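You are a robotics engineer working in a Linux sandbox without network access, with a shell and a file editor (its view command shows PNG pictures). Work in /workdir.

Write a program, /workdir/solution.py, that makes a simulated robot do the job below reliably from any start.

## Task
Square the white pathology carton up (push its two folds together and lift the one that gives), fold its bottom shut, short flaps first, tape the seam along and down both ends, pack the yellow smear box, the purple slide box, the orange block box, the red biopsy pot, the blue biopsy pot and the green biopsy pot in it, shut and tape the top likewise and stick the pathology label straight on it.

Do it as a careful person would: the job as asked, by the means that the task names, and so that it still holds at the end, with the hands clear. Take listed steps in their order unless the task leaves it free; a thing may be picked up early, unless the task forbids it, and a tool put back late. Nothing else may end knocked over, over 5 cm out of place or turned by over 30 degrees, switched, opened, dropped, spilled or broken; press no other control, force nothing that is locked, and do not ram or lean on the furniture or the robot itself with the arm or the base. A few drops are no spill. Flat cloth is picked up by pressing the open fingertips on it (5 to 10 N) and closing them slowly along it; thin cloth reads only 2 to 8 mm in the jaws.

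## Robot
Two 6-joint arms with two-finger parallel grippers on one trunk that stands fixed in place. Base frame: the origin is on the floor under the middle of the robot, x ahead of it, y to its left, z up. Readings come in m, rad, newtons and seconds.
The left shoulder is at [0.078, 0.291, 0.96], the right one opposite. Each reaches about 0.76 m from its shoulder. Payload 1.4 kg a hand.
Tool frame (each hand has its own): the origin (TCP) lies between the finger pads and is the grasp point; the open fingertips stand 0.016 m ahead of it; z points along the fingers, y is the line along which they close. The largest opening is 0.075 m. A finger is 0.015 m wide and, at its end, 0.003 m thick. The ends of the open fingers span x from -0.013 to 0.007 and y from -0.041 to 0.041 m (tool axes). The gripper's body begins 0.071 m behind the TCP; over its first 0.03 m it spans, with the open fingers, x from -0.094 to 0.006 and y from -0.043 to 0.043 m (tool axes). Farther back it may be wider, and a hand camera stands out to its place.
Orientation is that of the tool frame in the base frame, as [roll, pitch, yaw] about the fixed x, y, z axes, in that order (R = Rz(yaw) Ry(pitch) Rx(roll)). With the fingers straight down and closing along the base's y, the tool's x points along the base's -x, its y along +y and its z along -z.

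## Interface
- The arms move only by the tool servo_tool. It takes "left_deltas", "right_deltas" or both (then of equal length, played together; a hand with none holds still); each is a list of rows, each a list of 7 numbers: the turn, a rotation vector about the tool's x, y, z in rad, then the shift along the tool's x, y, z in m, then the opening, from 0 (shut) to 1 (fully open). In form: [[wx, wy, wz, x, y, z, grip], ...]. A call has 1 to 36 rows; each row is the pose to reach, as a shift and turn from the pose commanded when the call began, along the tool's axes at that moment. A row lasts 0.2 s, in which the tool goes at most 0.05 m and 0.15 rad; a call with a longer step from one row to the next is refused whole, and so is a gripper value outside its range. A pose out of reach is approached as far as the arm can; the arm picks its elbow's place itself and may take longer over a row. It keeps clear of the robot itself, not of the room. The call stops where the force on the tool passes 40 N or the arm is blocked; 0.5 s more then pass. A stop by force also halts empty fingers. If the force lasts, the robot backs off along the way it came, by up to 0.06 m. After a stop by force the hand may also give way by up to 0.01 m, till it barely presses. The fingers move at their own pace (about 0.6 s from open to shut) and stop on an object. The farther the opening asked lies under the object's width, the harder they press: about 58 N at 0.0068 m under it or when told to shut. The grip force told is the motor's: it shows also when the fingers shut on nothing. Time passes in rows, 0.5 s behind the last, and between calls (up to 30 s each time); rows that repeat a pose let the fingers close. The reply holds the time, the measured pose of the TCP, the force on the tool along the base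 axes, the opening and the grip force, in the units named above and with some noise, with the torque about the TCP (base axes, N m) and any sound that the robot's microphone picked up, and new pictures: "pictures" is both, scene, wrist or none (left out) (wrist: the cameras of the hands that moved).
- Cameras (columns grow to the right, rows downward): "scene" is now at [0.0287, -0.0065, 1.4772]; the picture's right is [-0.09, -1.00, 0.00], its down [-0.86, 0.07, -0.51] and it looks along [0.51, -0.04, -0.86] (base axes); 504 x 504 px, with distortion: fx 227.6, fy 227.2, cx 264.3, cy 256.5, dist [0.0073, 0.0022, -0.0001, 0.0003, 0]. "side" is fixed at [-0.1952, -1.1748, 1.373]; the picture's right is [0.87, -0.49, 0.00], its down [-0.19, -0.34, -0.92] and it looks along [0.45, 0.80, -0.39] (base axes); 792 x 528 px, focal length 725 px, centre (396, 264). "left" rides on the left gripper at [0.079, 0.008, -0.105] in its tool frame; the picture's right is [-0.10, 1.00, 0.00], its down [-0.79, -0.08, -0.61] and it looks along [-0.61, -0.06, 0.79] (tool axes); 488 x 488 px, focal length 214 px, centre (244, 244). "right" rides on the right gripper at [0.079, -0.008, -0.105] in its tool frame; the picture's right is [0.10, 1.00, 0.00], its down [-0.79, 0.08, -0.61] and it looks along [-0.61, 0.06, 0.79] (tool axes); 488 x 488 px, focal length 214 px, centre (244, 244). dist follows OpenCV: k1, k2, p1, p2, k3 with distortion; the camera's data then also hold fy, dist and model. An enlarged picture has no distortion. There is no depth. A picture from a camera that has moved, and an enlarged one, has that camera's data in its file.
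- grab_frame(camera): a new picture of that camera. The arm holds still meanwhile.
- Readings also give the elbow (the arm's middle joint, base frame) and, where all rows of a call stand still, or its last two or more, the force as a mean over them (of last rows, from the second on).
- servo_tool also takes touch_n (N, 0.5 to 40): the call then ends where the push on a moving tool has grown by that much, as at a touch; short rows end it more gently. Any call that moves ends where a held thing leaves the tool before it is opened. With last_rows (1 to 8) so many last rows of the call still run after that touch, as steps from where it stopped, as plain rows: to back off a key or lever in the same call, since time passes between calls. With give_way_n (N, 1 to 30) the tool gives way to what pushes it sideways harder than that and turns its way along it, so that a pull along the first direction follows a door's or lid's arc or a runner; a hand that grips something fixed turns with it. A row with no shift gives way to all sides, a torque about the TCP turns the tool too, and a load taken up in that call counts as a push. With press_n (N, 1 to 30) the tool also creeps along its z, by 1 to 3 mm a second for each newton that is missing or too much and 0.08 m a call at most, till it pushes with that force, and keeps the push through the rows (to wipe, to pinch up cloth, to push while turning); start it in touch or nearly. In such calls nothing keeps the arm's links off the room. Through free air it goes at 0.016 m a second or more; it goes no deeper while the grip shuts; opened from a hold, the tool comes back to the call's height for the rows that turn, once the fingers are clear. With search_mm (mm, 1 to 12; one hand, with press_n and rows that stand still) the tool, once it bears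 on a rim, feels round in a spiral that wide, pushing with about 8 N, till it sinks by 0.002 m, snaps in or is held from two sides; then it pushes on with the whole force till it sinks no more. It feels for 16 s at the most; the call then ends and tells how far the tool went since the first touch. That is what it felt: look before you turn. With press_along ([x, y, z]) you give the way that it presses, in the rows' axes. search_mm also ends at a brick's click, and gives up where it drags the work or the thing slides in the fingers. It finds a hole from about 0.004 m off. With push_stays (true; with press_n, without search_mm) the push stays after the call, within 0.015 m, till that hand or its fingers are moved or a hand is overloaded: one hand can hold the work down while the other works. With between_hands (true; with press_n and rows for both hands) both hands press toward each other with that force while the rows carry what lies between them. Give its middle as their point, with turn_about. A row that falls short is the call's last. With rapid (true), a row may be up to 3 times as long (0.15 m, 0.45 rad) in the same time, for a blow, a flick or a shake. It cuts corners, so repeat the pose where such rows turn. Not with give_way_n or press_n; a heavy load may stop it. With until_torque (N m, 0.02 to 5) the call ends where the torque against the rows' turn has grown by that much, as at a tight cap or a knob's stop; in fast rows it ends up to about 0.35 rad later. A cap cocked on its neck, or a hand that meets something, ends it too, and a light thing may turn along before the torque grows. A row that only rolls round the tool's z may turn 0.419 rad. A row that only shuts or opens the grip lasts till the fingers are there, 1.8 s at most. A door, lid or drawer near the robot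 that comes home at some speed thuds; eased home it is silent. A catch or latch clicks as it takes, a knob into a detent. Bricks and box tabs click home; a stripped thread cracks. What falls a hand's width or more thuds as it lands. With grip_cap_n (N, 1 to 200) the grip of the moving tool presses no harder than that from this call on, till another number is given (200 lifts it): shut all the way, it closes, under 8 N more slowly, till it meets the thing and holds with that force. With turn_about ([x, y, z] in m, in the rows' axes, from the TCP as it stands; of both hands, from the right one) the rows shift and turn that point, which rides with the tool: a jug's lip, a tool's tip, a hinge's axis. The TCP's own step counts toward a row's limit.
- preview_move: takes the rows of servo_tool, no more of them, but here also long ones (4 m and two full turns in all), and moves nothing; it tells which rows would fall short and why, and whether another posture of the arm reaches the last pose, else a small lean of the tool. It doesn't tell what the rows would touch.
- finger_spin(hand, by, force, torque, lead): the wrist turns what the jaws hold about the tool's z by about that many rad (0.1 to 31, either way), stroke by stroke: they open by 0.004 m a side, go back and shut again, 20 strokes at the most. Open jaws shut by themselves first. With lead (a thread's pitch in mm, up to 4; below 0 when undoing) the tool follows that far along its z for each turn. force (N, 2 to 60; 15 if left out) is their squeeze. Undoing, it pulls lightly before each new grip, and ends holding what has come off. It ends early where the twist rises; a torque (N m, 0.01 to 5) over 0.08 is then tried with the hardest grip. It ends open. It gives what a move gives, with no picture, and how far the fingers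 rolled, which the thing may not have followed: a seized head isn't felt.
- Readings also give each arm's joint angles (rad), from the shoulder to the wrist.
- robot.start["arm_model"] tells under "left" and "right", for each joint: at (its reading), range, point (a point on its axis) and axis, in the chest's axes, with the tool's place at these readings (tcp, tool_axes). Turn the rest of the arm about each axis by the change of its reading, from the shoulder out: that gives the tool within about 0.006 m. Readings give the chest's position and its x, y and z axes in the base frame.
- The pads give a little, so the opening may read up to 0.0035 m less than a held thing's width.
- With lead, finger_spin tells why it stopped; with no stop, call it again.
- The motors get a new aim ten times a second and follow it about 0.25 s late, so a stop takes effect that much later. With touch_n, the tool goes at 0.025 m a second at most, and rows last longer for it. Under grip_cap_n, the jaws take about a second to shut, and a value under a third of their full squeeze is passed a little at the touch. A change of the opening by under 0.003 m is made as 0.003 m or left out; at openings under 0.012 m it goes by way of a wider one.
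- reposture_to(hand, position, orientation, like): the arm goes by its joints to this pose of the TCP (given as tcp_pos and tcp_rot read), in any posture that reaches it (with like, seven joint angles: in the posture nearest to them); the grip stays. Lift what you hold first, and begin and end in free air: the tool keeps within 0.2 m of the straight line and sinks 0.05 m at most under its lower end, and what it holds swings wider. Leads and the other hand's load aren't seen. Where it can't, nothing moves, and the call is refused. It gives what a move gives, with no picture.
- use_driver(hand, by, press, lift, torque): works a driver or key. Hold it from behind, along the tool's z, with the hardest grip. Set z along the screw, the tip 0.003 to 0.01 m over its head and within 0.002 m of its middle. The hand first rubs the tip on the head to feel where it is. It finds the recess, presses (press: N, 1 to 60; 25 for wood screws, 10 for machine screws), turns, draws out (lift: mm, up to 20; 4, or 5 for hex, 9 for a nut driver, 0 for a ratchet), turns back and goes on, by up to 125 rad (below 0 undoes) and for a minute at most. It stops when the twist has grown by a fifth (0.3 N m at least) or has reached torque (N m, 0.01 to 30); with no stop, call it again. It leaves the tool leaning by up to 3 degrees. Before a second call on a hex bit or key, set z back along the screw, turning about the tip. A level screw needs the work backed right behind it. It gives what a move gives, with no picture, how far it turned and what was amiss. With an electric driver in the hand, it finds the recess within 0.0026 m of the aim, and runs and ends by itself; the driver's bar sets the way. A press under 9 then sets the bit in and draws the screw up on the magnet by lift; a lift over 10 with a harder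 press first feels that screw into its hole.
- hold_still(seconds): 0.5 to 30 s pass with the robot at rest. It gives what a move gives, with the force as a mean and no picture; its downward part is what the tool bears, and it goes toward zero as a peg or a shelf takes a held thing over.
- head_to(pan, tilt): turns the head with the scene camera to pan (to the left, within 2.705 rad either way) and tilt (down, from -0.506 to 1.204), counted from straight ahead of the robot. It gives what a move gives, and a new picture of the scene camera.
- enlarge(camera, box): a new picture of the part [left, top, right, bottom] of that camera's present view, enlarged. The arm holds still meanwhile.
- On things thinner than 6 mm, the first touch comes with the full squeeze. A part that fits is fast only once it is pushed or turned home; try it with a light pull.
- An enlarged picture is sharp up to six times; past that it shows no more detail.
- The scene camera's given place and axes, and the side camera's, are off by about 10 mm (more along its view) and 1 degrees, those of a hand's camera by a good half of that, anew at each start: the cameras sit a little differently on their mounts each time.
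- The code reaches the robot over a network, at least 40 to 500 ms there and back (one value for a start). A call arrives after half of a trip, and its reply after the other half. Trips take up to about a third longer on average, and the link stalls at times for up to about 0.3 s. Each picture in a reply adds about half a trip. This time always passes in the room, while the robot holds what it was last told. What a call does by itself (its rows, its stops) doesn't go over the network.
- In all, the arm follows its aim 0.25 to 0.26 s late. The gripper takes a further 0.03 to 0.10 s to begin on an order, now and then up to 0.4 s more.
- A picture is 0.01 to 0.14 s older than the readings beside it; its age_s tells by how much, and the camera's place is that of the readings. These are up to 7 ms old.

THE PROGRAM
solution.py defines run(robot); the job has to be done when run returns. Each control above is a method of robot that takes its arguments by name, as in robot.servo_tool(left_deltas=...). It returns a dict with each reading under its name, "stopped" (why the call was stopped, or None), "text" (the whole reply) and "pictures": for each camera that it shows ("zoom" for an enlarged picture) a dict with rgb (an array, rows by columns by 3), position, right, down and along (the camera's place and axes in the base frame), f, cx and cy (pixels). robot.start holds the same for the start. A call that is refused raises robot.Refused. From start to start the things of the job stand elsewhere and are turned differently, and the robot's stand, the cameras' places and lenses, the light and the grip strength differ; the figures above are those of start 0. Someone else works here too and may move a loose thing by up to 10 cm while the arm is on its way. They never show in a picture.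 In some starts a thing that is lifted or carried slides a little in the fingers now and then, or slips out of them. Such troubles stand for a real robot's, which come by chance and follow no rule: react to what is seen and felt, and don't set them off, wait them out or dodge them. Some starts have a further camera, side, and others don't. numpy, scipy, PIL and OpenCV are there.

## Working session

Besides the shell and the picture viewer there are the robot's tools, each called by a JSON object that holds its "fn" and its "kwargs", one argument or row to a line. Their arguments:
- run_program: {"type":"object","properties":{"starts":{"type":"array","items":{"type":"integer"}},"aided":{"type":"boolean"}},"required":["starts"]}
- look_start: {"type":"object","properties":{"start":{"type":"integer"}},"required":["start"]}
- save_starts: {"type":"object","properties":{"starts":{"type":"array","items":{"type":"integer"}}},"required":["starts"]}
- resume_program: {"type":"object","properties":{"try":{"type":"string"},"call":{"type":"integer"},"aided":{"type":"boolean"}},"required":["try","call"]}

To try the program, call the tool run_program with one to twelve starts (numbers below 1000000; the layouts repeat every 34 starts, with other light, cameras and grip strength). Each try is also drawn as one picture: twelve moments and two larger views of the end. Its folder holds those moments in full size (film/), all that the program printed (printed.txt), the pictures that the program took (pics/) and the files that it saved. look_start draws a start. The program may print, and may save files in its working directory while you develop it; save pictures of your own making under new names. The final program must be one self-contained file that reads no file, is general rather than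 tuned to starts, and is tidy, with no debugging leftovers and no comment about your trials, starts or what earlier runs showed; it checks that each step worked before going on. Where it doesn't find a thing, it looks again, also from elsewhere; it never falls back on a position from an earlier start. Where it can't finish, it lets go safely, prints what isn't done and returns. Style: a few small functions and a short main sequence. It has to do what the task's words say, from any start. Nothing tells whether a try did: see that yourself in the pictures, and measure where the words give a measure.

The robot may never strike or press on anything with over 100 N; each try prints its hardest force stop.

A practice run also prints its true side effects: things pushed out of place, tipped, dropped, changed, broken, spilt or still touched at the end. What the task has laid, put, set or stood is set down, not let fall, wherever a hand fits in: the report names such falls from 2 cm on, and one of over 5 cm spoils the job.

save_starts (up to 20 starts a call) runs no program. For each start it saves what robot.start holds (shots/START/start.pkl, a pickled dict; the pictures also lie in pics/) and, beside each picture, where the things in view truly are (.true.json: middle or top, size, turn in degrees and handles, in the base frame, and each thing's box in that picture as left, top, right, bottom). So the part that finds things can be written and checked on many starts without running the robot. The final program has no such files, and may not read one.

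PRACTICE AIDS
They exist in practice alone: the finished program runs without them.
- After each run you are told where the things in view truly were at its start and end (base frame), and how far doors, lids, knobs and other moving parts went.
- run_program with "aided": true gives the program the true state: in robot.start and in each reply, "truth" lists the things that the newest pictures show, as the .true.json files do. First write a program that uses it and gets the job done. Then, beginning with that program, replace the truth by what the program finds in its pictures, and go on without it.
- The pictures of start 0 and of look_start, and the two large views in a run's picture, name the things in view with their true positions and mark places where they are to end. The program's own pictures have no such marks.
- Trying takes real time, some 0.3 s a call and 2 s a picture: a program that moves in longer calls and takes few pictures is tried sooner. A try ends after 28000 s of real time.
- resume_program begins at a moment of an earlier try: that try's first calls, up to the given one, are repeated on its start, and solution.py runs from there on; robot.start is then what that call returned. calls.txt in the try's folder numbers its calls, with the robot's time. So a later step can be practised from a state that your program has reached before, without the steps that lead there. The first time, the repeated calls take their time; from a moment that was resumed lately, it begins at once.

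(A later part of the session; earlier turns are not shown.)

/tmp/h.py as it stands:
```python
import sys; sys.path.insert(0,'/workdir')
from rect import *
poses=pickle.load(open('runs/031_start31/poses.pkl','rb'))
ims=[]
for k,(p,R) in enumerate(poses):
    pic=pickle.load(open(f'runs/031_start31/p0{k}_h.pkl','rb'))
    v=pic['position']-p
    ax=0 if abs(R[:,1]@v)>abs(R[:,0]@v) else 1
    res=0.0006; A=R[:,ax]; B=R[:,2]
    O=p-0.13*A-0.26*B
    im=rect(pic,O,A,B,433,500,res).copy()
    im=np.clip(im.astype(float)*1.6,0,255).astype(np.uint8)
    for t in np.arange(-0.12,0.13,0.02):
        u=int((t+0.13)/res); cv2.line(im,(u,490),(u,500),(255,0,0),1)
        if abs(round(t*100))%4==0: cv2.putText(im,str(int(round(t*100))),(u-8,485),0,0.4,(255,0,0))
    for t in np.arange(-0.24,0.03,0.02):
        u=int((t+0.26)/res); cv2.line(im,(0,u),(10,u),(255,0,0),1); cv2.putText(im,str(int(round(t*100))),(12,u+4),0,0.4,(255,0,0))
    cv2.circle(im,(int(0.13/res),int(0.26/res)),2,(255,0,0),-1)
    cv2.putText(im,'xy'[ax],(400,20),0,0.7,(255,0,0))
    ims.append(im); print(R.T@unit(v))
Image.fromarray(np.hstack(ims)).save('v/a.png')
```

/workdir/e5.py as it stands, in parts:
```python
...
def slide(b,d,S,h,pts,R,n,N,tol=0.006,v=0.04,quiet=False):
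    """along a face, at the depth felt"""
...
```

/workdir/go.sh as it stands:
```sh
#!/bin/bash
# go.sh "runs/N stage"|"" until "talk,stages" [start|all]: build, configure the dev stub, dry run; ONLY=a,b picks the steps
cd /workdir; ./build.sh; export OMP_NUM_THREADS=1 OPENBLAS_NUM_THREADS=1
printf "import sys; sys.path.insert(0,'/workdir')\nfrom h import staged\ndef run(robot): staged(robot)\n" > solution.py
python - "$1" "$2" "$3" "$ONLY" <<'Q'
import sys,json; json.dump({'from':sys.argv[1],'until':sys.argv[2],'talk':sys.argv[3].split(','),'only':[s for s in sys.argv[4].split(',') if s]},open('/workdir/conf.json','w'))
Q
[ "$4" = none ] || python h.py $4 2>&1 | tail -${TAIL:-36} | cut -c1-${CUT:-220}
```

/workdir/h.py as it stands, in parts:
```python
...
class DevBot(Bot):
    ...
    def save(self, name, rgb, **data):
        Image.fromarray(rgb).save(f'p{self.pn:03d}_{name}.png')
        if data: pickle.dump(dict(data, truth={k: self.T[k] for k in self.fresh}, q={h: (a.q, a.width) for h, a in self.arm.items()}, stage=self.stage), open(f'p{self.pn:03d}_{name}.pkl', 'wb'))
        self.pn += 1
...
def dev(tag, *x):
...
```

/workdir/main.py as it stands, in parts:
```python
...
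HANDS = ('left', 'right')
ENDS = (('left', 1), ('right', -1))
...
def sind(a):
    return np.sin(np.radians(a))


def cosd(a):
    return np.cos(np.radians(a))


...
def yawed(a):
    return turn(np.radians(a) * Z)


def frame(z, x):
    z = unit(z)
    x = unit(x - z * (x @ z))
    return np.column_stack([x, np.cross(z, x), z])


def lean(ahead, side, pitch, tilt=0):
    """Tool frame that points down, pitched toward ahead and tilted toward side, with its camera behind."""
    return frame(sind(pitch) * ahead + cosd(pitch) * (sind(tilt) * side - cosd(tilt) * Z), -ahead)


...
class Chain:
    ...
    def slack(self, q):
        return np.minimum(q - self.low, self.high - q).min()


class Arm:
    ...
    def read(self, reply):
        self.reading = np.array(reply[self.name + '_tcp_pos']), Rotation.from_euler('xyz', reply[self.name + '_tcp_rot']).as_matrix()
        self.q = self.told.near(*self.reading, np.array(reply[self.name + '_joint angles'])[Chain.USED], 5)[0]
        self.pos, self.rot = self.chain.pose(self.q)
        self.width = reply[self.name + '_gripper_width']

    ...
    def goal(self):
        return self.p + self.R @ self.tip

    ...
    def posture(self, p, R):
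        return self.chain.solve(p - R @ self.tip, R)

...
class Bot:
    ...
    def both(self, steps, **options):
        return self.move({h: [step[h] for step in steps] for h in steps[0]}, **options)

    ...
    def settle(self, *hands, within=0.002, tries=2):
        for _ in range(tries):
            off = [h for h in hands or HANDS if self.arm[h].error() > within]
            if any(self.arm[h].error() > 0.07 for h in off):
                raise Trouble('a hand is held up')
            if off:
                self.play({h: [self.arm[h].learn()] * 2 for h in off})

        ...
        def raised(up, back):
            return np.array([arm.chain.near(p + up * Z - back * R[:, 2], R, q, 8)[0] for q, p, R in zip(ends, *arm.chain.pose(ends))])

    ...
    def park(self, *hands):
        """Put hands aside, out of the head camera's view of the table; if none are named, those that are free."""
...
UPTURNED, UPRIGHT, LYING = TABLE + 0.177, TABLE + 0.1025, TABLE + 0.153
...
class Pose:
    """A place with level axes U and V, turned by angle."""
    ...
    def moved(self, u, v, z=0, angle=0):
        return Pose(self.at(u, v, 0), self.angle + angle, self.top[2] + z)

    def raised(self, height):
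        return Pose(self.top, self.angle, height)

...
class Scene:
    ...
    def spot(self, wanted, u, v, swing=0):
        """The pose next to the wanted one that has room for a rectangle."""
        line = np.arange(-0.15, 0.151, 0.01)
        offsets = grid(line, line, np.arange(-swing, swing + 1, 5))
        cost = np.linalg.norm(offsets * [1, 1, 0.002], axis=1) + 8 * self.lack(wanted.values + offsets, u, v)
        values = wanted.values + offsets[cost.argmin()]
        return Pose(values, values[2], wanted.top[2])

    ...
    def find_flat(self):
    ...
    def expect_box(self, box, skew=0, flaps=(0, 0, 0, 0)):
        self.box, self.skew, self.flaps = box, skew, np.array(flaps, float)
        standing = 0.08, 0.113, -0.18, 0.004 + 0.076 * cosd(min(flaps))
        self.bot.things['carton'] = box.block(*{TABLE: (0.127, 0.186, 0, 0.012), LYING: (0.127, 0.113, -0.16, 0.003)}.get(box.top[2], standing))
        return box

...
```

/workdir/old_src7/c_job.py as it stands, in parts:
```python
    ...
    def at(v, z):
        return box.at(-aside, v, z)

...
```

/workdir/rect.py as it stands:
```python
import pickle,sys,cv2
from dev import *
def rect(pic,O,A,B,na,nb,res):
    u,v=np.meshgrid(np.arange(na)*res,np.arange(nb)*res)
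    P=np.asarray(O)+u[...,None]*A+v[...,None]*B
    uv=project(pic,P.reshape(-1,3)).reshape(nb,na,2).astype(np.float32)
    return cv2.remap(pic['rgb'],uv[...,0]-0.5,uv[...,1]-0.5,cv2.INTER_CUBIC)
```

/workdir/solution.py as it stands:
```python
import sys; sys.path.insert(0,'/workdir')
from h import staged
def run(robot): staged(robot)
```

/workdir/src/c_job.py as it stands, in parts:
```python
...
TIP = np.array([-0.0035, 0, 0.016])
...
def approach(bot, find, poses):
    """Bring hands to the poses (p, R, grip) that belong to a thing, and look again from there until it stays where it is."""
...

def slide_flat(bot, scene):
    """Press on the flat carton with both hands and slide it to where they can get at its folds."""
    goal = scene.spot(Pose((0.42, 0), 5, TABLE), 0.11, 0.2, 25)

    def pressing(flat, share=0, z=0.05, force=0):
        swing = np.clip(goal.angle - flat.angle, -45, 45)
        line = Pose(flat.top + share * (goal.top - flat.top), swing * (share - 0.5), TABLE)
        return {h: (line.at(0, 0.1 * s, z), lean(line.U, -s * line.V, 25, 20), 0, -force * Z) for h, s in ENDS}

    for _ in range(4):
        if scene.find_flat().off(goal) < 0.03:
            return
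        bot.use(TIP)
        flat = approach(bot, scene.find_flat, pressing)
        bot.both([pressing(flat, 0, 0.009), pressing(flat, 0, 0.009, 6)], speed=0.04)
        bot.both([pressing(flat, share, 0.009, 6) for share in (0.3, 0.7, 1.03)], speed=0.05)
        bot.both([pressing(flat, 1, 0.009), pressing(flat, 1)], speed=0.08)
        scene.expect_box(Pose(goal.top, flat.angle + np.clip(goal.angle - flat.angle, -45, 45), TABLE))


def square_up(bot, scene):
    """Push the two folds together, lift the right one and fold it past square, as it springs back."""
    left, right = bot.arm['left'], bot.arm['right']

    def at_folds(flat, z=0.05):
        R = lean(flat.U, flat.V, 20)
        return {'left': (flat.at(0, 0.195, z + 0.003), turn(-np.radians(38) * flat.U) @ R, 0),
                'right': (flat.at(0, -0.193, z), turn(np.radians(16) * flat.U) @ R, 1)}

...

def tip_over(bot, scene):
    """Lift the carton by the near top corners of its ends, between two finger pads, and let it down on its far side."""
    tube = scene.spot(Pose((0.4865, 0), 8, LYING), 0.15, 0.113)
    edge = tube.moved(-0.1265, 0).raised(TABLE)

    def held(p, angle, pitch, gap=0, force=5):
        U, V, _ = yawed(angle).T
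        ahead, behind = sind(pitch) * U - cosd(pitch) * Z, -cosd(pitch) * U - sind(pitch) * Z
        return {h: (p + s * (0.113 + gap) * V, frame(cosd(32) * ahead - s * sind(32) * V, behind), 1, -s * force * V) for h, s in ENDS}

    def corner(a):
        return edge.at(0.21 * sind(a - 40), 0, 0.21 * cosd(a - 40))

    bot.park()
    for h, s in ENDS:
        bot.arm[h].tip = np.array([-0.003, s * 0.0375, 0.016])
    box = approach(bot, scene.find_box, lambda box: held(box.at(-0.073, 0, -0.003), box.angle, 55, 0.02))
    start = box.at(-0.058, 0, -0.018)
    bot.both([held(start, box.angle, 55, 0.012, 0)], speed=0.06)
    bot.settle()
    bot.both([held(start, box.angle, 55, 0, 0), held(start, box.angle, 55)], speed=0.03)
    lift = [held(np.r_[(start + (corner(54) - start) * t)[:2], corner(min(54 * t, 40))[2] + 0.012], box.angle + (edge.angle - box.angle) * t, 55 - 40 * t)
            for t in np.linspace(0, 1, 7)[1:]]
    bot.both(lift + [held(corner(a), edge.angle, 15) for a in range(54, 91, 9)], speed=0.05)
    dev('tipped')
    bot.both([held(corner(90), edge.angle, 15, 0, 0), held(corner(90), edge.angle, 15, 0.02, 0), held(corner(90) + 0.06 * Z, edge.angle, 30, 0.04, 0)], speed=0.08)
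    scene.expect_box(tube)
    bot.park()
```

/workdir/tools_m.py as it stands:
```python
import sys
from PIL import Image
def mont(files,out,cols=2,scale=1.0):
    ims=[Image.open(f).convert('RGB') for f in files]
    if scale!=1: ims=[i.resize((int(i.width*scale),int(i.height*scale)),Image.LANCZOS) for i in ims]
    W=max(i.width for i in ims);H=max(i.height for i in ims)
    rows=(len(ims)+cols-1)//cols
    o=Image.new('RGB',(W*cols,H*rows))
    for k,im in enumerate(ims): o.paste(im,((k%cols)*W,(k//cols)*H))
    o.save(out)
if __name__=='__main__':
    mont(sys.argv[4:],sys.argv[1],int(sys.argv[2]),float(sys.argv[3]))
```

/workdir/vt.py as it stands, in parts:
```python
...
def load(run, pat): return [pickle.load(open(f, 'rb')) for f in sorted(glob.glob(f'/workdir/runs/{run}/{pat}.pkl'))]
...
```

{"fn": "resume_program", "kwargs": {
  "try": "runs/087_start31",
  "call": 293,
  "aided": true
}}

```text
start 31: the program ran to its end; ended at 697 s after 95 calls; force stops 0; side effects: none; picture: runs/090_start31/film.png
truly, at the start (base frame, m): white pathology carton middle [0.418, -0.034, 0.742], turned -77.0 degrees; yellow smear box middle [0.347, 0.215, 0.755], turned 24.0 degrees; white pathology carton inside top [0.375, -0.044, 0.818], turned -77.0 degrees; purple slide box middle [0.283, 0.373, 0.759], turned 25.0 degrees; orange block box middle [0.315, 0.294, 0.761], turned 18.0 degrees; red biopsy pot middle [0.371, 0.408, 0.765], turned 22.0 degrees; blue biopsy pot middle [0.403, 0.33, 0.765], turned 22.0 degrees; green biopsy pot middle [0.435, 0.251, 0.765], turned 22.0 degrees; pathology label middle [0.34, -0.571, 0.815], turned -72.0 degrees; specimen tray middle [0.352, 0.309, 0.746], turned 22.0 degrees; white pathology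 carton left bottom flap middle [0.328, -0.019, 0.748], turned to 0.0 degrees (shut 90.0, open 0.0); white pathology carton front bottom flap middle [0.332, -0.054, 0.742], turned to 0.0 degrees (shut 90.0, open 0.0); white pathology carton left wall middle [0.41, 0.0, 0.748], turned to 2.0 degrees (shut 90.0, open 0.0); white pathology carton back bottom flap middle [0.366, -0.2, 0.751], turned to 0.0 degrees (shut 90.0, open 0.0); white pathology carton back wall middle [0.453, -0.18, 0.751], turned to 178.0 degrees (shut 90.0, open 0.0); white pathology carton left top flap middle [0.493, 0.02, 0.748], turned to 0.0 degrees (shut 90.0, open 0.0)
truly, at the end (base frame, m): white pathology carton middle [0.468, -0.105, 0.866], turned -34.0 degrees; yellow smear box middle [0.347, 0.215, 0.755], turned 24.0 degrees; white pathology carton inside top [0.511, -0.042, 0.911], turned -34.0 degrees; purple slide box middle [0.283, 0.373, 0.759], turned 25.0 degrees; orange block box middle [0.315, 0.294, 0.761], turned 18.0 degrees; red biopsy pot middle [0.371, 0.408, 0.765], turned 22.0 degrees; blue biopsy pot middle [0.403, 0.33, 0.765], turned 22.0 degrees; green biopsy pot middle [0.435, 0.251, 0.765], turned 22.0 degrees; pathology label middle [0.34, -0.571, 0.815], turned -72.0 degrees; red tape gun middle [0.347, -0.312, 0.769], turned 54.0 degrees; label feeder middle [0.365, -0.564, 0.777], turned -72.0 degrees; white pathology carton front top flap middle [0.468, -0.105, 0.778], turned to 0.3 degrees (shut 90.0, open 0.0); white pathology carton front bottom flap middle [0.49, -0.074, 0.917], turned to 90.3 degrees (shut 90.0, open 0.0); pink patient top middle [0.607, -0.603, 0.784], its own corners (two of the hem, then the upper outer ends) [[0.616, -0.697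, 0.744], [0.588, -0.593, 0.742], [0.736, -0.684, 0.752], [0.548, -0.672, 0.741]], the middle of its top edge [0.64, -0.493, 0.744], 12% lying open; white pathology carton right wall middle [0.605, -0.105, 0.866], turned to 88.8 degrees (shut 90.0, open 0.0); white pathology carton right top flap middle [0.605, -0.105, 0.782], turned to -0.0 degrees (shut 90.0, open 0.0)
truly, parts that move: white pathology carton left bottom flap turns from 90 (shut) to 0 (open) degrees: 0 at the start, 0 to 90 on the way, 90 at the end; white pathology carton front bottom flap turns from 90 (shut) to 0 (open) degrees: 0 at the start, 0 to 90.3 on the way, 90.3 at the end; white pathology carton left wall turns from 90 (shut) to 0 (open) degrees: 2 at the start, 2 to 88.8 on the way, 88.8 at the end; white pathology carton back bottom flap turns from 90 (shut) to 0 (open) degrees: 0 at the start, 0 to 90.3 on the way, 90.3 at the end; white pathology carton back wall turns from 90 (shut) to 0 (open) degrees: 178 at the start, 91.2 to 178 on the way, 91.2 at the end; white pathology carton left top flap turns from 90 (shut) to 0 (open) degrees: 0 at the start, 0 to 0 on the way, 0 at the end; white pathology carton right bottom flap turns from 90 (shut) to 0 (open) degrees: 87.7 at the start, 87.7 to 90 on the way, 90 at the end; white pathology carton right wall turns from 90 (shut) to 0 (open) degrees: 88.8 at the start, 88.8 to 88.8 on the way, 88.8 at the end
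   fit 0 carton2 0.86/323 [510 -40 55 1 41 85 46 86] bbf=43 bw=91 fbf=46 lbf=88 ltf=0 lw=89 rbf=88
   fit 1 carton2 0.89/277 [511 -40 55 0 40 81 46 -18] bbf=43 bw=91 fbf=46 lbf=88 ltf=0 lw=89 rbf=88
   2 held  bbf=90 bw=91 fbf=90 lbf=90 ltf=0 lw=89 rbf=90 [0.467, -0.105, 0.866] -34.0 90 l[-4 2 -10] r[-4 3 -5]
   fit 3 carton2 0.91/255 [509 -42 56 0 86 93 89 42] bbf=90 bw=91 fbf=90 lbf=90 ltf=0 lw=89 rbf=90
   fit 4 tape gun 0.84/150 [301 -395 54] 
   fit 5 tape gun 0.96/117 [299 -394 54] 
   fit 6 tape gun 0.97/117 [298 -393 53] 
   fit 7 tape gun 0.84/150 [301 -395 54] 
   fit 8 held 0.85/67 [1 0 -1 -7 -11 -1] 
   true-model H, C, roller [-1 -1 5] [0 1 5] [3 3 5]
[-1 -2 -23][-2 -1 4]rip[-2 -2 -6][2 -1 3]rip[1 -2 -7][-6 8 -4]rip[-3 1 -7][2 -10 -7][3 -2 -7]rip[-1 2 -7]rip[-2 1 -7]rip   10 beside  bbf=90 bw=91 fbf=90 lbf=90 lw=89 rbf=90 [0.467, -0.105, 0.866] -34.0 90 l[-1 0 -2] r[-3 0 0]
[-2 2 -7]rip[-1 5 -7]rip[-1 -1 -6]rip[-1 6 -5]rip[2 -4 -3][-1 -3 -3]rip[0 1 -4]   [-2.103 -0.339 -1.957] [-0.     0.098  0.011]
[-4 -5 0][1 -17 -6]rip[3 -18 3][5 -18 5]rip[3 -18 1][1 -17 -1]   11 rolled  bbf=90 bw=91 fbf=90 lbf=90 lw=89 rbf=90 [0.468, -0.105, 0.866] -34.0 90 l[-2 1 -2] r[0 1 -1]
   12 cut 42 snap bbf=90 bw=91 fbf=90 lbf=90 lw=89 rbf=90 [0.468, -0.105, 0.866] -34.0 90 l[-2 1 -2] r[2 3 4]
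   13 taped  bbf=90 bw=91 fbf=90 lbf=90 lw=89 rbf=90 [0.468, -0.105, 0.866] -34.0 90 l[-2 1 -2] r[3 2 9]
== tape 388
```

```bash
cd /workdir && python tools_m.py v/a.png 2 1.0 runs/090_start31/p011_rolled.png runs/090_start31/p012_cut.png runs/090_start31/p013_taped.png runs/090_start31/p010_beside.png && ls runs/090_start31/film | head -20
```

```text
00_530s.png
01_532s.png
02_554s.png
03_557s.png
04_562s.png
05_565s.png
06_573s.png
07_575s.png
08_601s.png
09_603s.png
10_672s.png
11_697s.png
```

View /workdir/v/a.png

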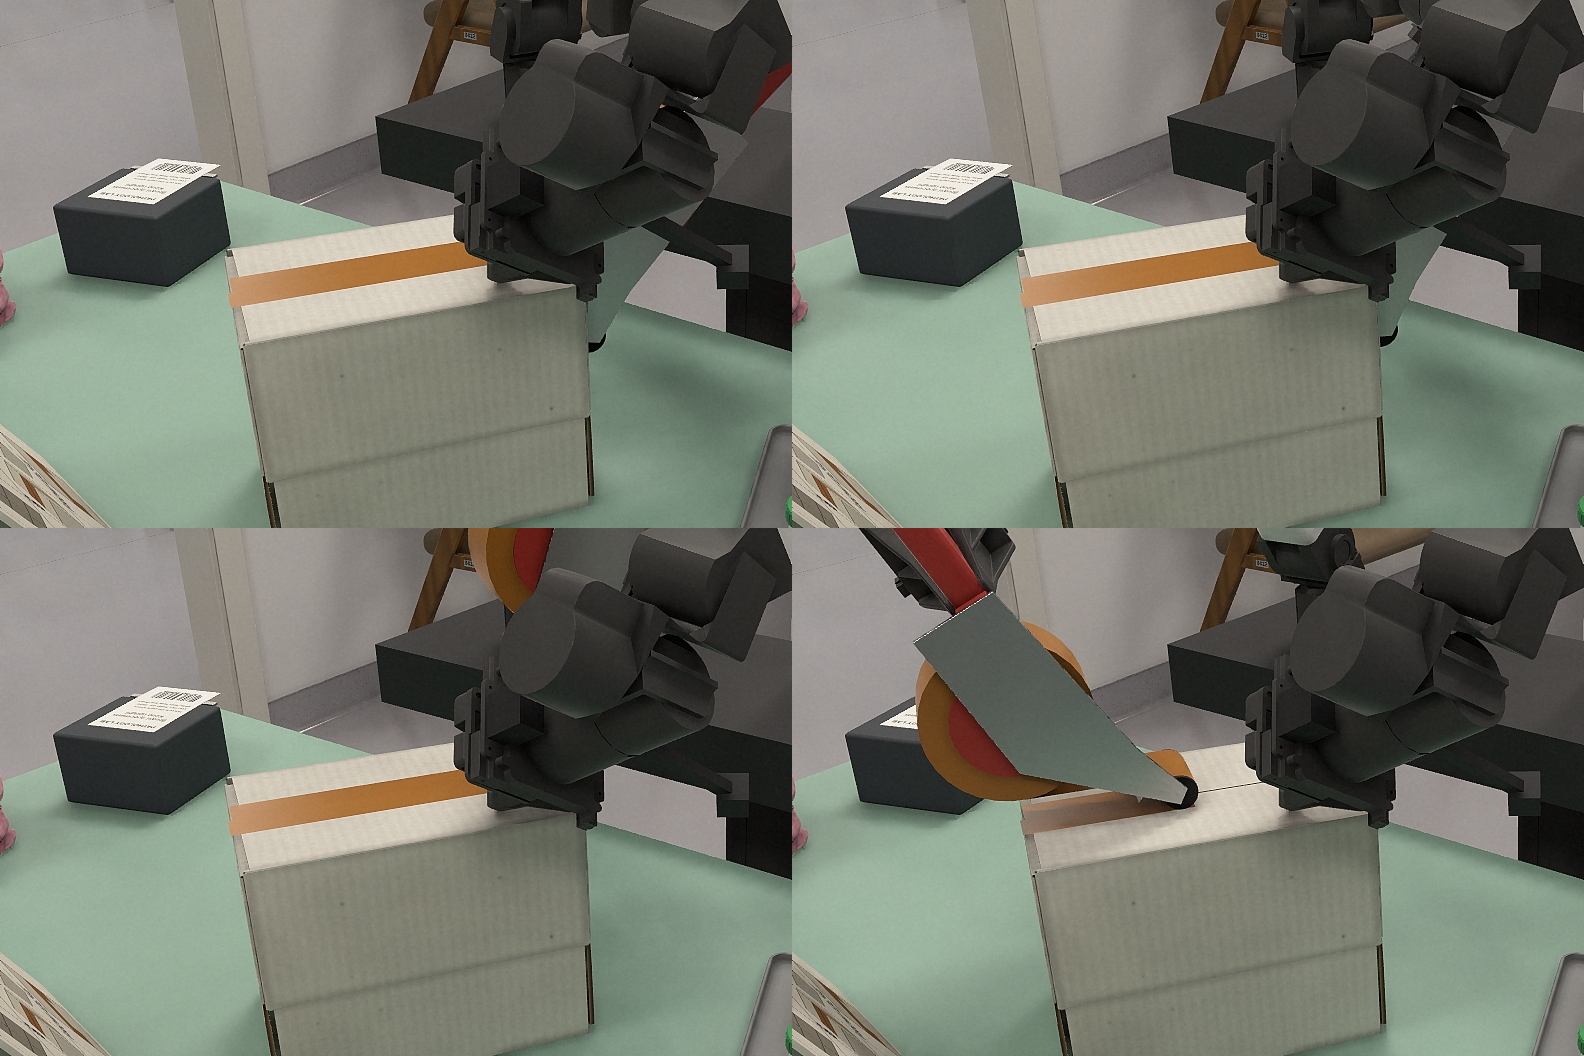

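View /workdir/runs/090_start31/film.png

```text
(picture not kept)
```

```bash
cd /workdir && python - <<'E'
from PIL import Image
im=Image.open('runs/090_start31/film/11_697s.png'); print(im.size)
w,h=im.size
im.crop((int(w*.25),int(h*.42),int(w*.6),int(h*.8))).resize((700,760),Image.LANCZOS).save('v/a.png')
E
```

```text
(640, 400)
```

View /workdir/v/a.png

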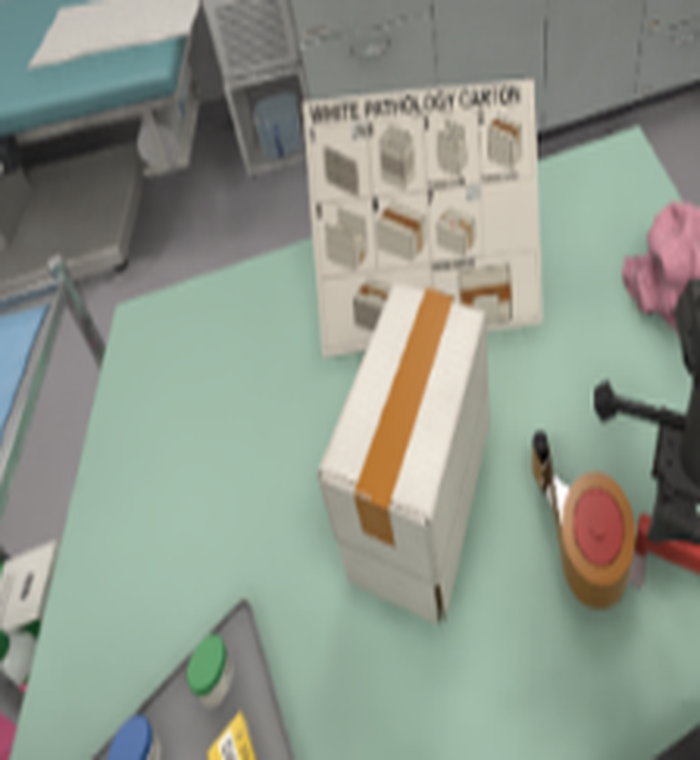

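```bash
cd /workdir && python - <<'E'
p='src/c_job.py'; s=open(p).read()
s=s.replace("""    scene.expect_box(tube)
    bot.park()""","""    scene.expect_box(tube)
    bot.park()
    dev('peek', 'card', (0.8, 0, 0.86), 0.42, 'scene')""")
open(p,'w').write(s)
E
./go.sh "runs/090_start31 tape" stand2 "tipover,stand2" 31
```

```text
FAIL tipover tip_over:1225 approach:977 the right hand cannot reach [ 0.578 -0.177  0.914] call 390
```

```bash
cd /workdir && python - <<'E'
p='src/c_job.py'; s=open(p).read()
a=s.index('def slide_flat'); b=s.index('def square_up')
s=s[:a]+'''def slide(bot, scene, find, goal, span, skew, top):
    """Press on the carton's top with both hands, at most skew degrees off its length, and slide it to the goal."""
    def swing(box):
        return np.clip(goal.angle - box.angle, -45, 45)

    def pressing(box, share=0, z=0.04, force=0):
        first = np.clip(-swing(box) / 2, box.angle - skew, box.angle + skew)
        line = Pose(box.top + share * (goal.top - box.top), first + share * swing(box), top)
        return {h: (line.at(0, span * s, z), lean(line.U, -s * line.V, 25, 20), 0, -force * Z) for h, s in ENDS}

    for _ in range(4):
        if find().off(goal) < 0.03:
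            return
        bot.use(TIP)
        box = approach(bot, find, pressing)
        bot.both([pressing(box, 0, 0), pressing(box, 0, 0, 6)], speed=0.04)
        bot.both([pressing(box, share, 0, 6) for share in (0.3, 0.7, 1.03)], speed=0.05)
        bot.both([pressing(box, 1, 0), pressing(box, 1)], speed=0.08)
        scene.expect_box(Pose(goal.top, box.angle + swing(box), box.top[2]), 0, scene.flaps)


def slide_flat(bot, scene):
    slide(bot, scene, scene.find_flat, scene.spot(Pose((0.42, 0), 5, TABLE), 0.11, 0.2, 25), 0.1, 90, TABLE + 0.009)


'''+s[b:]
s=s.replace("""    bot.park()
    for h, s in ENDS:
        bot.arm[h].tip = np.array([-0.003, s * 0.0375, 0.016])""","""    bot.park()
    slide(bot, scene, scene.find_box, scene.spot(Pose((0.45, 0), 10, UPTURNED), 0.0765, 0.14), 0.085, 22, UPTURNED + 0.002)
    for h, s in ENDS:
        bot.arm[h].tip = np.array([-0.003, s * 0.0375, 0.016])""")
open(p,'w').write(s)
E
GAPS=1 CUT=3000 ./go.sh "runs/090_start31 tape" stand2 "tipover,stand2" 31
```

```text
FAIL tipover tip_over:1228 slide:999 approach:977 the right hand cannot reach [ 0.556 -0.113  0.959] call 390
```

```bash
cd /workdir && sed -i 's/lean(line.U, -s \* line.V, 25, 20), 0, -force \* Z)/lean(line.U, -s * line.V, 24 + 100 * (top - TABLE), 20), 0, -force * Z)/' src/c_job.py && GAPS=1 CUT=3000 ./go.sh "runs/090_start31 tape" stand2 "tipover,stand2" 31
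```

```text
slide:1000 l 0.123 0.77 | slide:1000 r 0.123 1.01 | slide:1001 l 0.123 1.3 | slide:1001 r 0.123 1.16 | slide:1002 l 0.123 1.17 | slide:1002 r 0.123 1.15 | tip_over:1233 l 0.087 0.55 | tip_over:1233 r 0.081 0.74 | tip_over:1235 l 0.078 0.58 | tip_over:1235 r 0.078 0.75 | tip_over:1238 l 0.078 0.89 | tip_over:1238 r 0.078 0.55 | tip_over:1240 l 0.157 1.05 | tip_over:1240 r 0.158 0.81 | == tipover lgap=0.078@tip_over:1235 lslack=0.551@tip_over:1233 rgap=0.078@tip_over:1235 rslack=0.549@tip_over:1238 detour=0.9@tip_over:1231 0.4s
stand_up:1078 r 0.081 0.79 | stand_up:1079 r 0.081 0.79 | stand_up:1080 r 0.124 0.28 | stand_up:1082 r 0.123 0.42 | stand_up:1083 r 0.123 0.42 | stand_up:1084 r 0.146 0.54 | stand_up:1085 r 0.134 0.41 | == stand2 detour=1.2@stand_up:1077 rgap=0.081@stand_up:1078 rslack=0.277@stand_up:1080 0.2s
```

{"fn": "resume_program", "kwargs": {
  "try": "runs/090_start31",
  "call": 388,
  "aided": true
}}

```text
start 31: the program ran to its end; ended at 779 s after 49 calls; force stops 0; side effects: none; picture: runs/091_start31/film.png
truly, at the start (base frame, m): white pathology carton middle [0.418, -0.034, 0.742], turned -77.0 degrees; yellow smear box middle [0.347, 0.215, 0.755], turned 24.0 degrees; white pathology carton inside top [0.375, -0.044, 0.818], turned -77.0 degrees; purple slide box middle [0.283, 0.373, 0.759], turned 25.0 degrees; orange block box middle [0.315, 0.294, 0.761], turned 18.0 degrees; red biopsy pot middle [0.371, 0.408, 0.765], turned 22.0 degrees; blue biopsy pot middle [0.403, 0.33, 0.765], turned 22.0 degrees; green biopsy pot middle [0.435, 0.251, 0.765], turned 22.0 degrees; pathology label middle [0.34, -0.571, 0.815], turned -72.0 degrees; specimen tray middle [0.352, 0.309, 0.746],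 turned 22.0 degrees; white pathology carton left bottom flap middle [0.328, -0.019, 0.748], turned to 0.0 degrees (shut 90.0, open 0.0); white pathology carton front bottom flap middle [0.332, -0.054, 0.742], turned to 0.0 degrees (shut 90.0, open 0.0); white pathology carton left wall middle [0.41, 0.0, 0.748], turned to 2.0 degrees (shut 90.0, open 0.0); white pathology carton back bottom flap middle [0.366, -0.2, 0.751], turned to 0.0 degrees (shut 90.0, open 0.0); white pathology carton back wall middle [0.453, -0.18, 0.751], turned to 178.0 degrees (shut 90.0, open 0.0); white pathology carton left top flap middle [0.493, 0.02, 0.748], turned to 0.0 degrees (shut 90.0, open 0.0)
truly, at the end (base frame, m): white pathology carton middle [0.468, -0.106, 0.866], turned -34.0 degrees; yellow smear box middle [0.347, 0.215, 0.755], turned 24.0 degrees; white pathology carton inside top [0.511, -0.043, 0.911], turned -34.0 degrees; purple slide box middle [0.283, 0.373, 0.759], turned 25.0 degrees; orange block box middle [0.315, 0.294, 0.761], turned 18.0 degrees; red biopsy pot middle [0.371, 0.408, 0.765], turned 22.0 degrees; blue biopsy pot middle [0.403, 0.33, 0.765], turned 22.0 degrees; green biopsy pot middle [0.435, 0.251, 0.765], turned 22.0 degrees; pathology label middle [0.34, -0.571, 0.815], turned -72.0 degrees; white pathology carton right bottom flap middle [0.573, -0.084, 0.913], turned to 90.0 degrees (shut 90.0, open 0.0); white pathology carton front bottom flap middle [0.489, -0.075, 0.917], turned to 90.3 degrees (shut 90.0, open 0.0); white pathology carton left bottom flap middle [0.451, -0.003, 0.913], turned to 90.0 degrees (shut 90.0, open 0.0); white pathology carton back bottom flap middle [0.535, -0.012, 0.917], turned to 90.3 degrees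 (shut 90.0, open 0.0); white pathology carton right wall middle [0.605, -0.106, 0.866], turned to 88.8 degrees (shut 90.0, open 0.0); white pathology carton left wall middle [0.419, 0.019, 0.866], turned to 88.8 degrees (shut 90.0, open 0.0); white pathology carton back wall middle [0.556, 0.019, 0.866], turned to 91.2 degrees (shut 90.0, open 0.0)
truly, parts that move: white pathology carton left bottom flap turns from 90 (shut) to 0 (open) degrees: 0 at the start, 0 to 90 on the way, 90 at the end; white pathology carton front bottom flap turns from 90 (shut) to 0 (open) degrees: 0 at the start, 0 to 90.3 on the way, 90.3 at the end; white pathology carton left wall turns from 90 (shut) to 0 (open) degrees: 2 at the start, 2 to 88.8 on the way, 88.8 at the end; white pathology carton back bottom flap turns from 90 (shut) to 0 (open) degrees: 0 at the start, 0 to 90.3 on the way, 90.3 at the end; white pathology carton back wall turns from 90 (shut) to 0 (open) degrees: 178 at the start, 91.2 to 178 on the way, 91.2 at the end; white pathology carton left top flap turns from 90 (shut) to 0 (open) degrees: 0 at the start, 0 to 0 on the way, 0 at the end; white pathology carton right bottom flap turns from 90 (shut) to 0 (open) degrees: 87.7 at the start, 87.7 to 90 on the way, 90 at the end; white pathology carton right wall turns from 90 (shut) to 0 (open) degrees: 88.8 at the start, 88.8 to 88.8 on the way, 88.8 at the end
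   fit 0 carton2 0.72/396 [511 -42 56 0 63 81 87 43] 
   fit 1 carton2 0.73/390 [511 -42 56 0 63 80 84 43] 
   fit 2 carton2 0.86/225 [510 -43 56 -1 62 88 -16 43] bbf=90 bw=91 fbf=90 lbf=90 lw=89 rbf=90 rw=89
   fit 3 carton2 0.33/228 [514 -20 12 0 -11 90 -18 42] bbf=90 bw=91 fbf=90 lbf=90 lw=89 rbf=90 rw=89
   fit 4 carton2 0.75/218 [511 -42 57 -1 63 78 93 38] bbf=90 bw=91 fbf=90 lbf=90 lw=89 rbf=90 rw=89
   fit 5 carton2 0.76/221 [511 -42 57 -1 63 78 93 38] bbf=90 bw=91 fbf=90 lbf=90 lw=89 rbf=90 rw=89
   NOTE 412 tipover ['left hand out of reach, approached as far as the arm can: row 8 (row 8: the arm would meet the other arm; short by 0.026 m and 0.07 rad)']
   fit 6 carton2 0.82/252 [510 -43 56 -1 62 78 86 39] bbf=90 bw=91 fbf=90 lbf=90 lw=89 rbf=90 rw=89
   fit 7 carton2 0.27/243 [513 -19 15 25 12 51 78 33] bbf=90 bw=91 fbf=90 lbf=90 lw=89 rbf=90 rw=89
   fit 8 carton2 0.78/229 [510 -42 57 -1 63 78 84 38] bbf=90 bw=91 fbf=90 lbf=90 lw=89 rbf=90 rw=89
   fit 9 carton2 0.78/229 [510 -42 57 -1 63 78 84 38] bbf=90 bw=91 fbf=90 lbf=90 lw=89 rbf=90 rw=89
   NOTE 432 tipover ['left hand out of reach, approached as far as the arm can: row 8 (row 8: the arm would meet the other arm; short by 0.038 m and 0.105 rad)']
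   fit 10 carton2 0.78/282 [510 -43 56 -1 63 78 84 42] bbf=90 bw=91 fbf=90 lbf=90 lw=89 rbf=90 rw=89
FAIL tipover tip_over:1228 slide:999 approach:979 settle:309 a hand is held up call 437
```

```bash
cd /workdir && python tools_m.py v/a.png 3 0.9 runs/091_start31/p000_fit*.png runs/091_start31/p002_fit*.png runs/091_start31/p005_fit*.png && cat runs/091_start31/calls.txt | sed -n 389,440p | cut -c1-120
```

```text
389 700.6 s servo_tool
390 702.0 s head_to
391 702.4 s enlarge
392 704.5 s head_to
393 704.9 s enlarge
394 709.4 s servo_tool
395 712.8 s servo_tool
396 714.0 s head_to
397 714.4 s enlarge
398 716.5 s servo_tool
399 717.9 s servo_tool
400 719.0 s servo_tool
401 721.8 s servo_tool
402 725.0 s servo_tool
403 727.1 s servo_tool
404 728.5 s head_to
405 728.9 s enlarge
406 731.0 s head_to
407 731.4 s enlarge
408 733.5 s head_to
409 733.8 s enlarge
410 735.8 s head_to
411 736.2 s enlarge
412 739.4 s servo_tool
413 742.1 s servo_tool
414 743.3 s head_to
415 743.7 s enlarge
416 745.9 s servo_tool
417 747.2 s servo_tool
418 748.4 s servo_tool
419 749.6 s servo_tool
420 750.7 s servo_tool
421 753.5 s servo_tool
422 756.7 s servo_tool
423 758.9 s servo_tool
424 760.3 s head_to
425 760.8 s enlarge
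426 762.9 s head_to
427 763.2 s enlarge
428 765.4 s head_to
429 765.7 s enlarge
430 767.8 s head_to
431 768.2 s enlarge
432 771.4 s servo_tool
433 774.1 s servo_tool
434 775.4 s head_to
435 775.7 s enlarge
436 777.8 s servo_tool
437 779.2 s servo_tool
```

View /workdir/v/a.png

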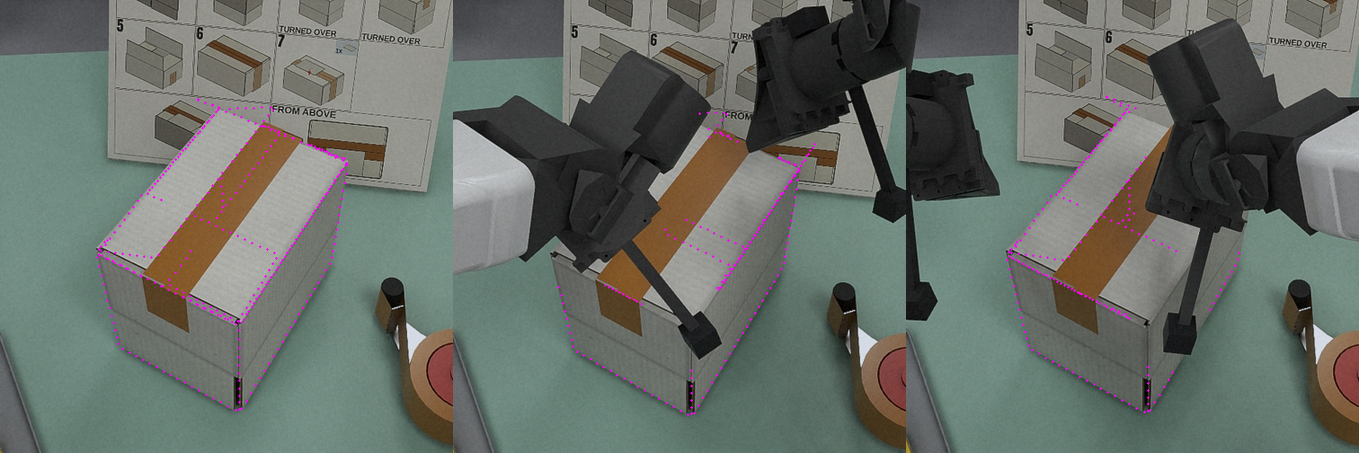

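```bash
cd /workdir && cat > s6.py <<'E'
import pickle, sys
from h import *
bot, scene = pickle.load(open('runs/090_start31/ck_tape.pkl','rb'))
def held(p, angle, pitch, t, gap):
    U, V, _ = yawed(angle).T
    ahead, behind = sind(pitch) * U - cosd(pitch) * Z, -cosd(pitch) * U - sind(pitch) * Z
    return {h: (p + s * (0.113 + gap) * V, frame(cosd(t) * ahead - s * sind(t) * V, behind)) for h, s in ENDS}
for h, s in ENDS: bot.arm[h].tip = np.array([-0.003, s * 0.0375, 0.016])
for c in [(0.510,-0.041),(0.50,-0.016),(0.52,0.02)]:
    box = Pose(c, 55, UPTURNED)
    for t in (20,25,32):
        out=[]
        for pitch in (20,35,45,55,65,75,85):
            H=held(box.at(-0.065,0,-0.01),55,pitch,t,0.018); o=''
            for h in HANDS:
                a=bot.arm[h]; q=a.posture(*H[h])
                o+= ' -- ' if q is None else f'{a.chain.slack(q):.1f} '
            out.append(o+'|')
        print(c,t,*out)
E
python s6.py; grep -n "def tipover" -A32 e6.py | cut -c1-220
```

```text
(0.51, -0.041) 20 0.4  -- | 0.3 0.0 | 0.2 0.4 | 0.1 0.6 |  -- 0.5 |  -- 0.3 |  -- 0.2 |
(0.51, -0.041) 25 0.4  -- | 0.4  -- | 0.3 0.1 | 0.3 0.4 | 0.1 0.4 |  -- 0.3 |  -- 0.1 |
(0.51, -0.041) 32 0.4  -- | 0.4  -- | 0.4  -- | 0.4  -- | 0.3 0.1 | 0.2 0.1 |  --  -- |
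(0.5, -0.016) 20 0.4  -- | 0.3 0.2 | 0.2 0.5 | 0.2 0.6 | 0.0 0.5 |  -- 0.4 |  -- 0.3 |
(0.5, -0.016) 25 0.4  -- | 0.4  -- | 0.3 0.3 | 0.3 0.6 | 0.1 0.4 |  -- 0.3 |  -- 0.2 |
(0.5, -0.016) 32 0.5  -- | 0.5  -- | 0.5  -- | 0.4 0.1 | 0.3 0.3 | 0.2 0.2 |  -- 0.1 |
(0.52, 0.02) 20 0.5  -- | 0.4  -- | 0.4 0.5 | 0.3 0.7 | 0.2 0.5 |  -- 0.4 |  -- 0.3 |
(0.52, 0.02) 25 0.5  -- | 0.5  -- | 0.5 0.2 | 0.4 0.6 | 0.4 0.5 | 0.2 0.3 |  -- 0.2 |
(0.52, 0.02) 32 0.6  -- | 0.6  -- | 0.6  -- | 0.5 0.1 | 0.4 0.4 | 0.2 0.2 | 0.0 0.1 |
4:def tipover(b,d,S):
5-    park(b,'right'); d.peek('s',S['top'],0.5)
6-    U,V,Z,top=locate(d,S); B=S['B']; G=top-0.058*U-0.018*Z
7-    for h,s in ENDS: b.arm[h].tip=np.array([-0.003,s*0.0375,0.016])
8-    def at(B,G,psi,gap,F): return {h:(G+s*(0.113+gap)*B[:,1],straddle(B,s,psi),1,-s*F*B[:,1]) for h,s in ENDS}
9-    b.travel({h:p[:3] for h,p in at(B,G+0.05*Z-0.02*U,55,0.03,0).items()}); both(b,[at(B,G,62,0.015,0)]); b.settle()
10-    both(b,[at(B,G,62,0,0),at(B,G,62,0,5)],v=0.03); rep(d,'sq',top,0.5,HANDS)
11-    th0=np.degrees(np.arctan2(U[1],U[0])); th1=8; foot1=np.array([0.36,0,TABLE]); B1=Rz(th1)
12-    def grip(al): return foot1+0.21*(sind(al-40)*B1[:,0]+cosd(al-40)*Z)
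13-    G1=grip(54); path=[]
14-    for t in np.linspace(0,1,7)[1:]:
15-        p=G+(G1-G)*t; p[2]=grip(min(54*t,40))[2]+0.012
16-        path.append(at(Rz(th0+(th1-th0)*t),p,62-47*t,0,5))
17-    both(b,path[:3],v=0.05); rep(d,'half',top,0.5,HANDS); both(b,path[3:],v=0.05); rep(d,'hang',top,0.5,HANDS)
18-    both(b,[at(B1,grip(al),15,0,5) for al in (54,63,72)],v=0.05); rep(d,'low',top,0.5,HANDS)
19-    both(b,[at(B1,grip(al),15,0,5) for al in (81,90)],v=0.05); rep(d,'down',top,0.5,HANDS)
20-    G=grip(90); both(b,[at(B1,G,15,0,0),at(B1,G,15,0.02,0),at(B1,G+0.07*Z,35,0.04,0)],v=0.08); rep(d,'free',top,0.5)
21-def creep(b,d,S):
22-    U,V,Z,top=locate(d,S)
23-    def at(a,N,dz=0): return {h:onflap(top+0.012*U+s*0.1115*V+dz*Z,-s*V,ramp(-s*V,U,np.interp(a,[110,135,160],[38,32,19]),15),a,N,0.06) for h,s in ENDS}
24-    both(b,[at(70,0,0.02)]); b.settle()
25-    dn=[at(a,N) for a,N in ((90,3),(105,4),(120,5),(130,5.5))]; up=[at(a,0) for a in (110,90,70,55)]
26-    both(b,dn,v=0.05,rest=2); rep(d,'over',top); both(b,up,v=0.1); rep(d,'rest',top)
27-    both(b,dn,v=0.05,rest=2); b.call('hold_still',seconds=30); rep(d,'over30',top); both(b,up,v=0.1); rep(d,'rest',top)
28-    both(b,(dn+up)*4+dn,v=0.1); rep(d,'cycled',top); both(b,up,v=0.1); rep(d,'rest',top)
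29-    b.call('hold_still',seconds=30); rep(d,'later',top)
30-def seelabel(b,d,S):
31-    a=b.arm['right']; a.tip=np.zeros(3); t=d.T['pathology label']; print(t); P=np.array(t['centre'])
32-    b.travel({'right':([0.3,-0.15,1.0],Rz(30)@Ry(-15)@DOWN,1)})
33-    d.peek('lab',P,0.3); b.call('head_to',pan=-0.9,tilt=0.9); d.grab('s','scene'); d.peek('lab',P,0.3,'scene')
34-    M=Rz(t['yaw']+90)
35-    b.travel({'right':(P-0.05*M[:,0]+0.11*UP,M@Ry(-10)@DOWN,1)}); d.grab('w','right')
```

```bash
cd /workdir && python - <<'E'
p='src/c_job.py'; s=open(p).read()
a=s.index('def slide(bot'); b=s.index('def square_up')
s=s[:a]+'''def slide_flat(bot, scene):
    """Press on the flat carton with both hands and slide it to where they can get at its folds."""
    goal = scene.spot(Pose((0.42, 0), 5, TABLE), 0.11, 0.2, 25)

    def pressing(flat, share=0, z=0.05, force=0):
        swing = np.clip(goal.angle - flat.angle, -45, 45)
        line = Pose(flat.top + share * (goal.top - flat.top), swing * (share - 0.5), TABLE)
        return {h: (line.at(0, 0.1 * s, z), lean(line.U, -s * line.V, 25, 20), 0, -force * Z) for h, s in ENDS}

    for _ in range(4):
        if scene.find_flat().off(goal) < 0.03:
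            return
        bot.use(TIP)
        flat = approach(bot, scene.find_flat, pressing)
        bot.both([pressing(flat, 0, 0.009), pressing(flat, 0, 0.009, 6)], speed=0.04)
        bot.both([pressing(flat, share, 0.009, 6) for share in (0.3, 0.7, 1.03)], speed=0.05)
        bot.both([pressing(flat, 1, 0.009), pressing(flat, 1)], speed=0.08)
        scene.expect_box(Pose(goal.top, flat.angle + np.clip(goal.angle - flat.angle, -45, 45), TABLE))


'''+s[b:]
a=s.index('def tip_over')
s=s[:a]+'''def tip_over(bot, scene):
    """Lift the carton by the near top corners of its ends, between two finger pads, and let it down on its far side."""
    tube = scene.spot(Pose((0.4865, 0), 8, LYING), 0.15, 0.113)
    edge = tube.moved(-0.1265, 0).raised(TABLE)

    def held(p, angle, share, gap=0, force=5):
        U, V, _ = yawed(angle).T
        pitches, tilt = 15 + (1 - share) * np.array([25, 42]), 25 + 7 * share
        return {h: (p + s * (0.113 + gap) * V, frame(cosd(tilt) * (sind(a) * U - cosd(a) * Z) - s * sind(tilt) * V, -cosd(a) * U - sind(a) * Z),
                    1, -s * force * V) for (h, s), a in zip(ENDS, pitches)}

    def corner(a):
        return edge.at(0.213 * sind(a - 40), 0, 0.213 * cosd(a - 40))

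    bot.park()
    for h, s in ENDS:
        bot.arm[h].tip = np.array([-0.003, s * 0.0375, 0.016])
    box = approach(bot, scene.find_box, lambda box: held(box.at(-0.075, 0, -0.002), box.angle, 0, 0.018))
    start = box.at(-0.061, 0, -0.015)
    bot.both([held(start, box.angle, 0, 0.012, 0)], speed=0.06)
    bot.settle()
    bot.both([held(start, box.angle, 0, 0, 0), held(start, box.angle, 0)], speed=0.03)
    dev('squeezed')
    lift = [held(np.r_[(start + (corner(54) - start) * t)[:2], corner(min(54 * t, 40))[2] + 0.012], box.angle + (edge.angle - box.angle) * t, t)
            for t in np.linspace(0, 1, 7)[1:]]
    bot.both(lift, speed=0.05)
    dev('hanging')
    bot.both([held(corner(a), edge.angle, 1) for a in range(54, 91, 9)], speed=0.05)
    dev('tipped')
    bot.both([held(corner(90) + up * Z, edge.angle, share, gap, 0) for up, share, gap in ((0, 1, 0), (0, 1, 0.02), (0.06, 0.6, 0.04))], speed=0.08)
    scene.expect_box(tube)
    bot.park()
    dev('peek', 'card', (0.8, 0, 0.86), 0.42, 'scene')
'''
open(p,'w').write(s)
E
GAPS=1 CUT=3000 ./go.sh "runs/090_start31 tape" stand2 "tipover,stand2" 31
```

```text
tip_over:1228 l 0.089 0.33 | tip_over:1228 r 0.093 0.48 | tip_over:1230 l 0.069 0.35 | tip_over:1230 r 0.069 0.54 | tip_over:1234 l 0.078 0.74 | tip_over:1234 r 0.078 0.53 | tip_over:1236 l 0.078 0.87 | tip_over:1236 r 0.078 0.53 | tip_over:1238 l 0.154 0.88 | tip_over:1238 r 0.154 0.85 | == tipover detour=1.2@tip_over:1226 lgap=0.069@tip_over:1230 lslack=0.334@tip_over:1228 rgap=0.069@tip_over:1230 rslack=0.481@tip_over:1228 0.3s
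stand_up:1073 r 0.081 0.79 | stand_up:1074 r 0.081 0.79 | stand_up:1075 r 0.124 0.28 | stand_up:1077 r 0.123 0.42 | stand_up:1078 r 0.123 0.42 | stand_up:1079 r 0.146 0.54 | stand_up:1080 r 0.134 0.41 | == stand2 detour=1.2@stand_up:1072 rgap=0.081@stand_up:1073 rslack=0.277@stand_up:1075 0.2s
```

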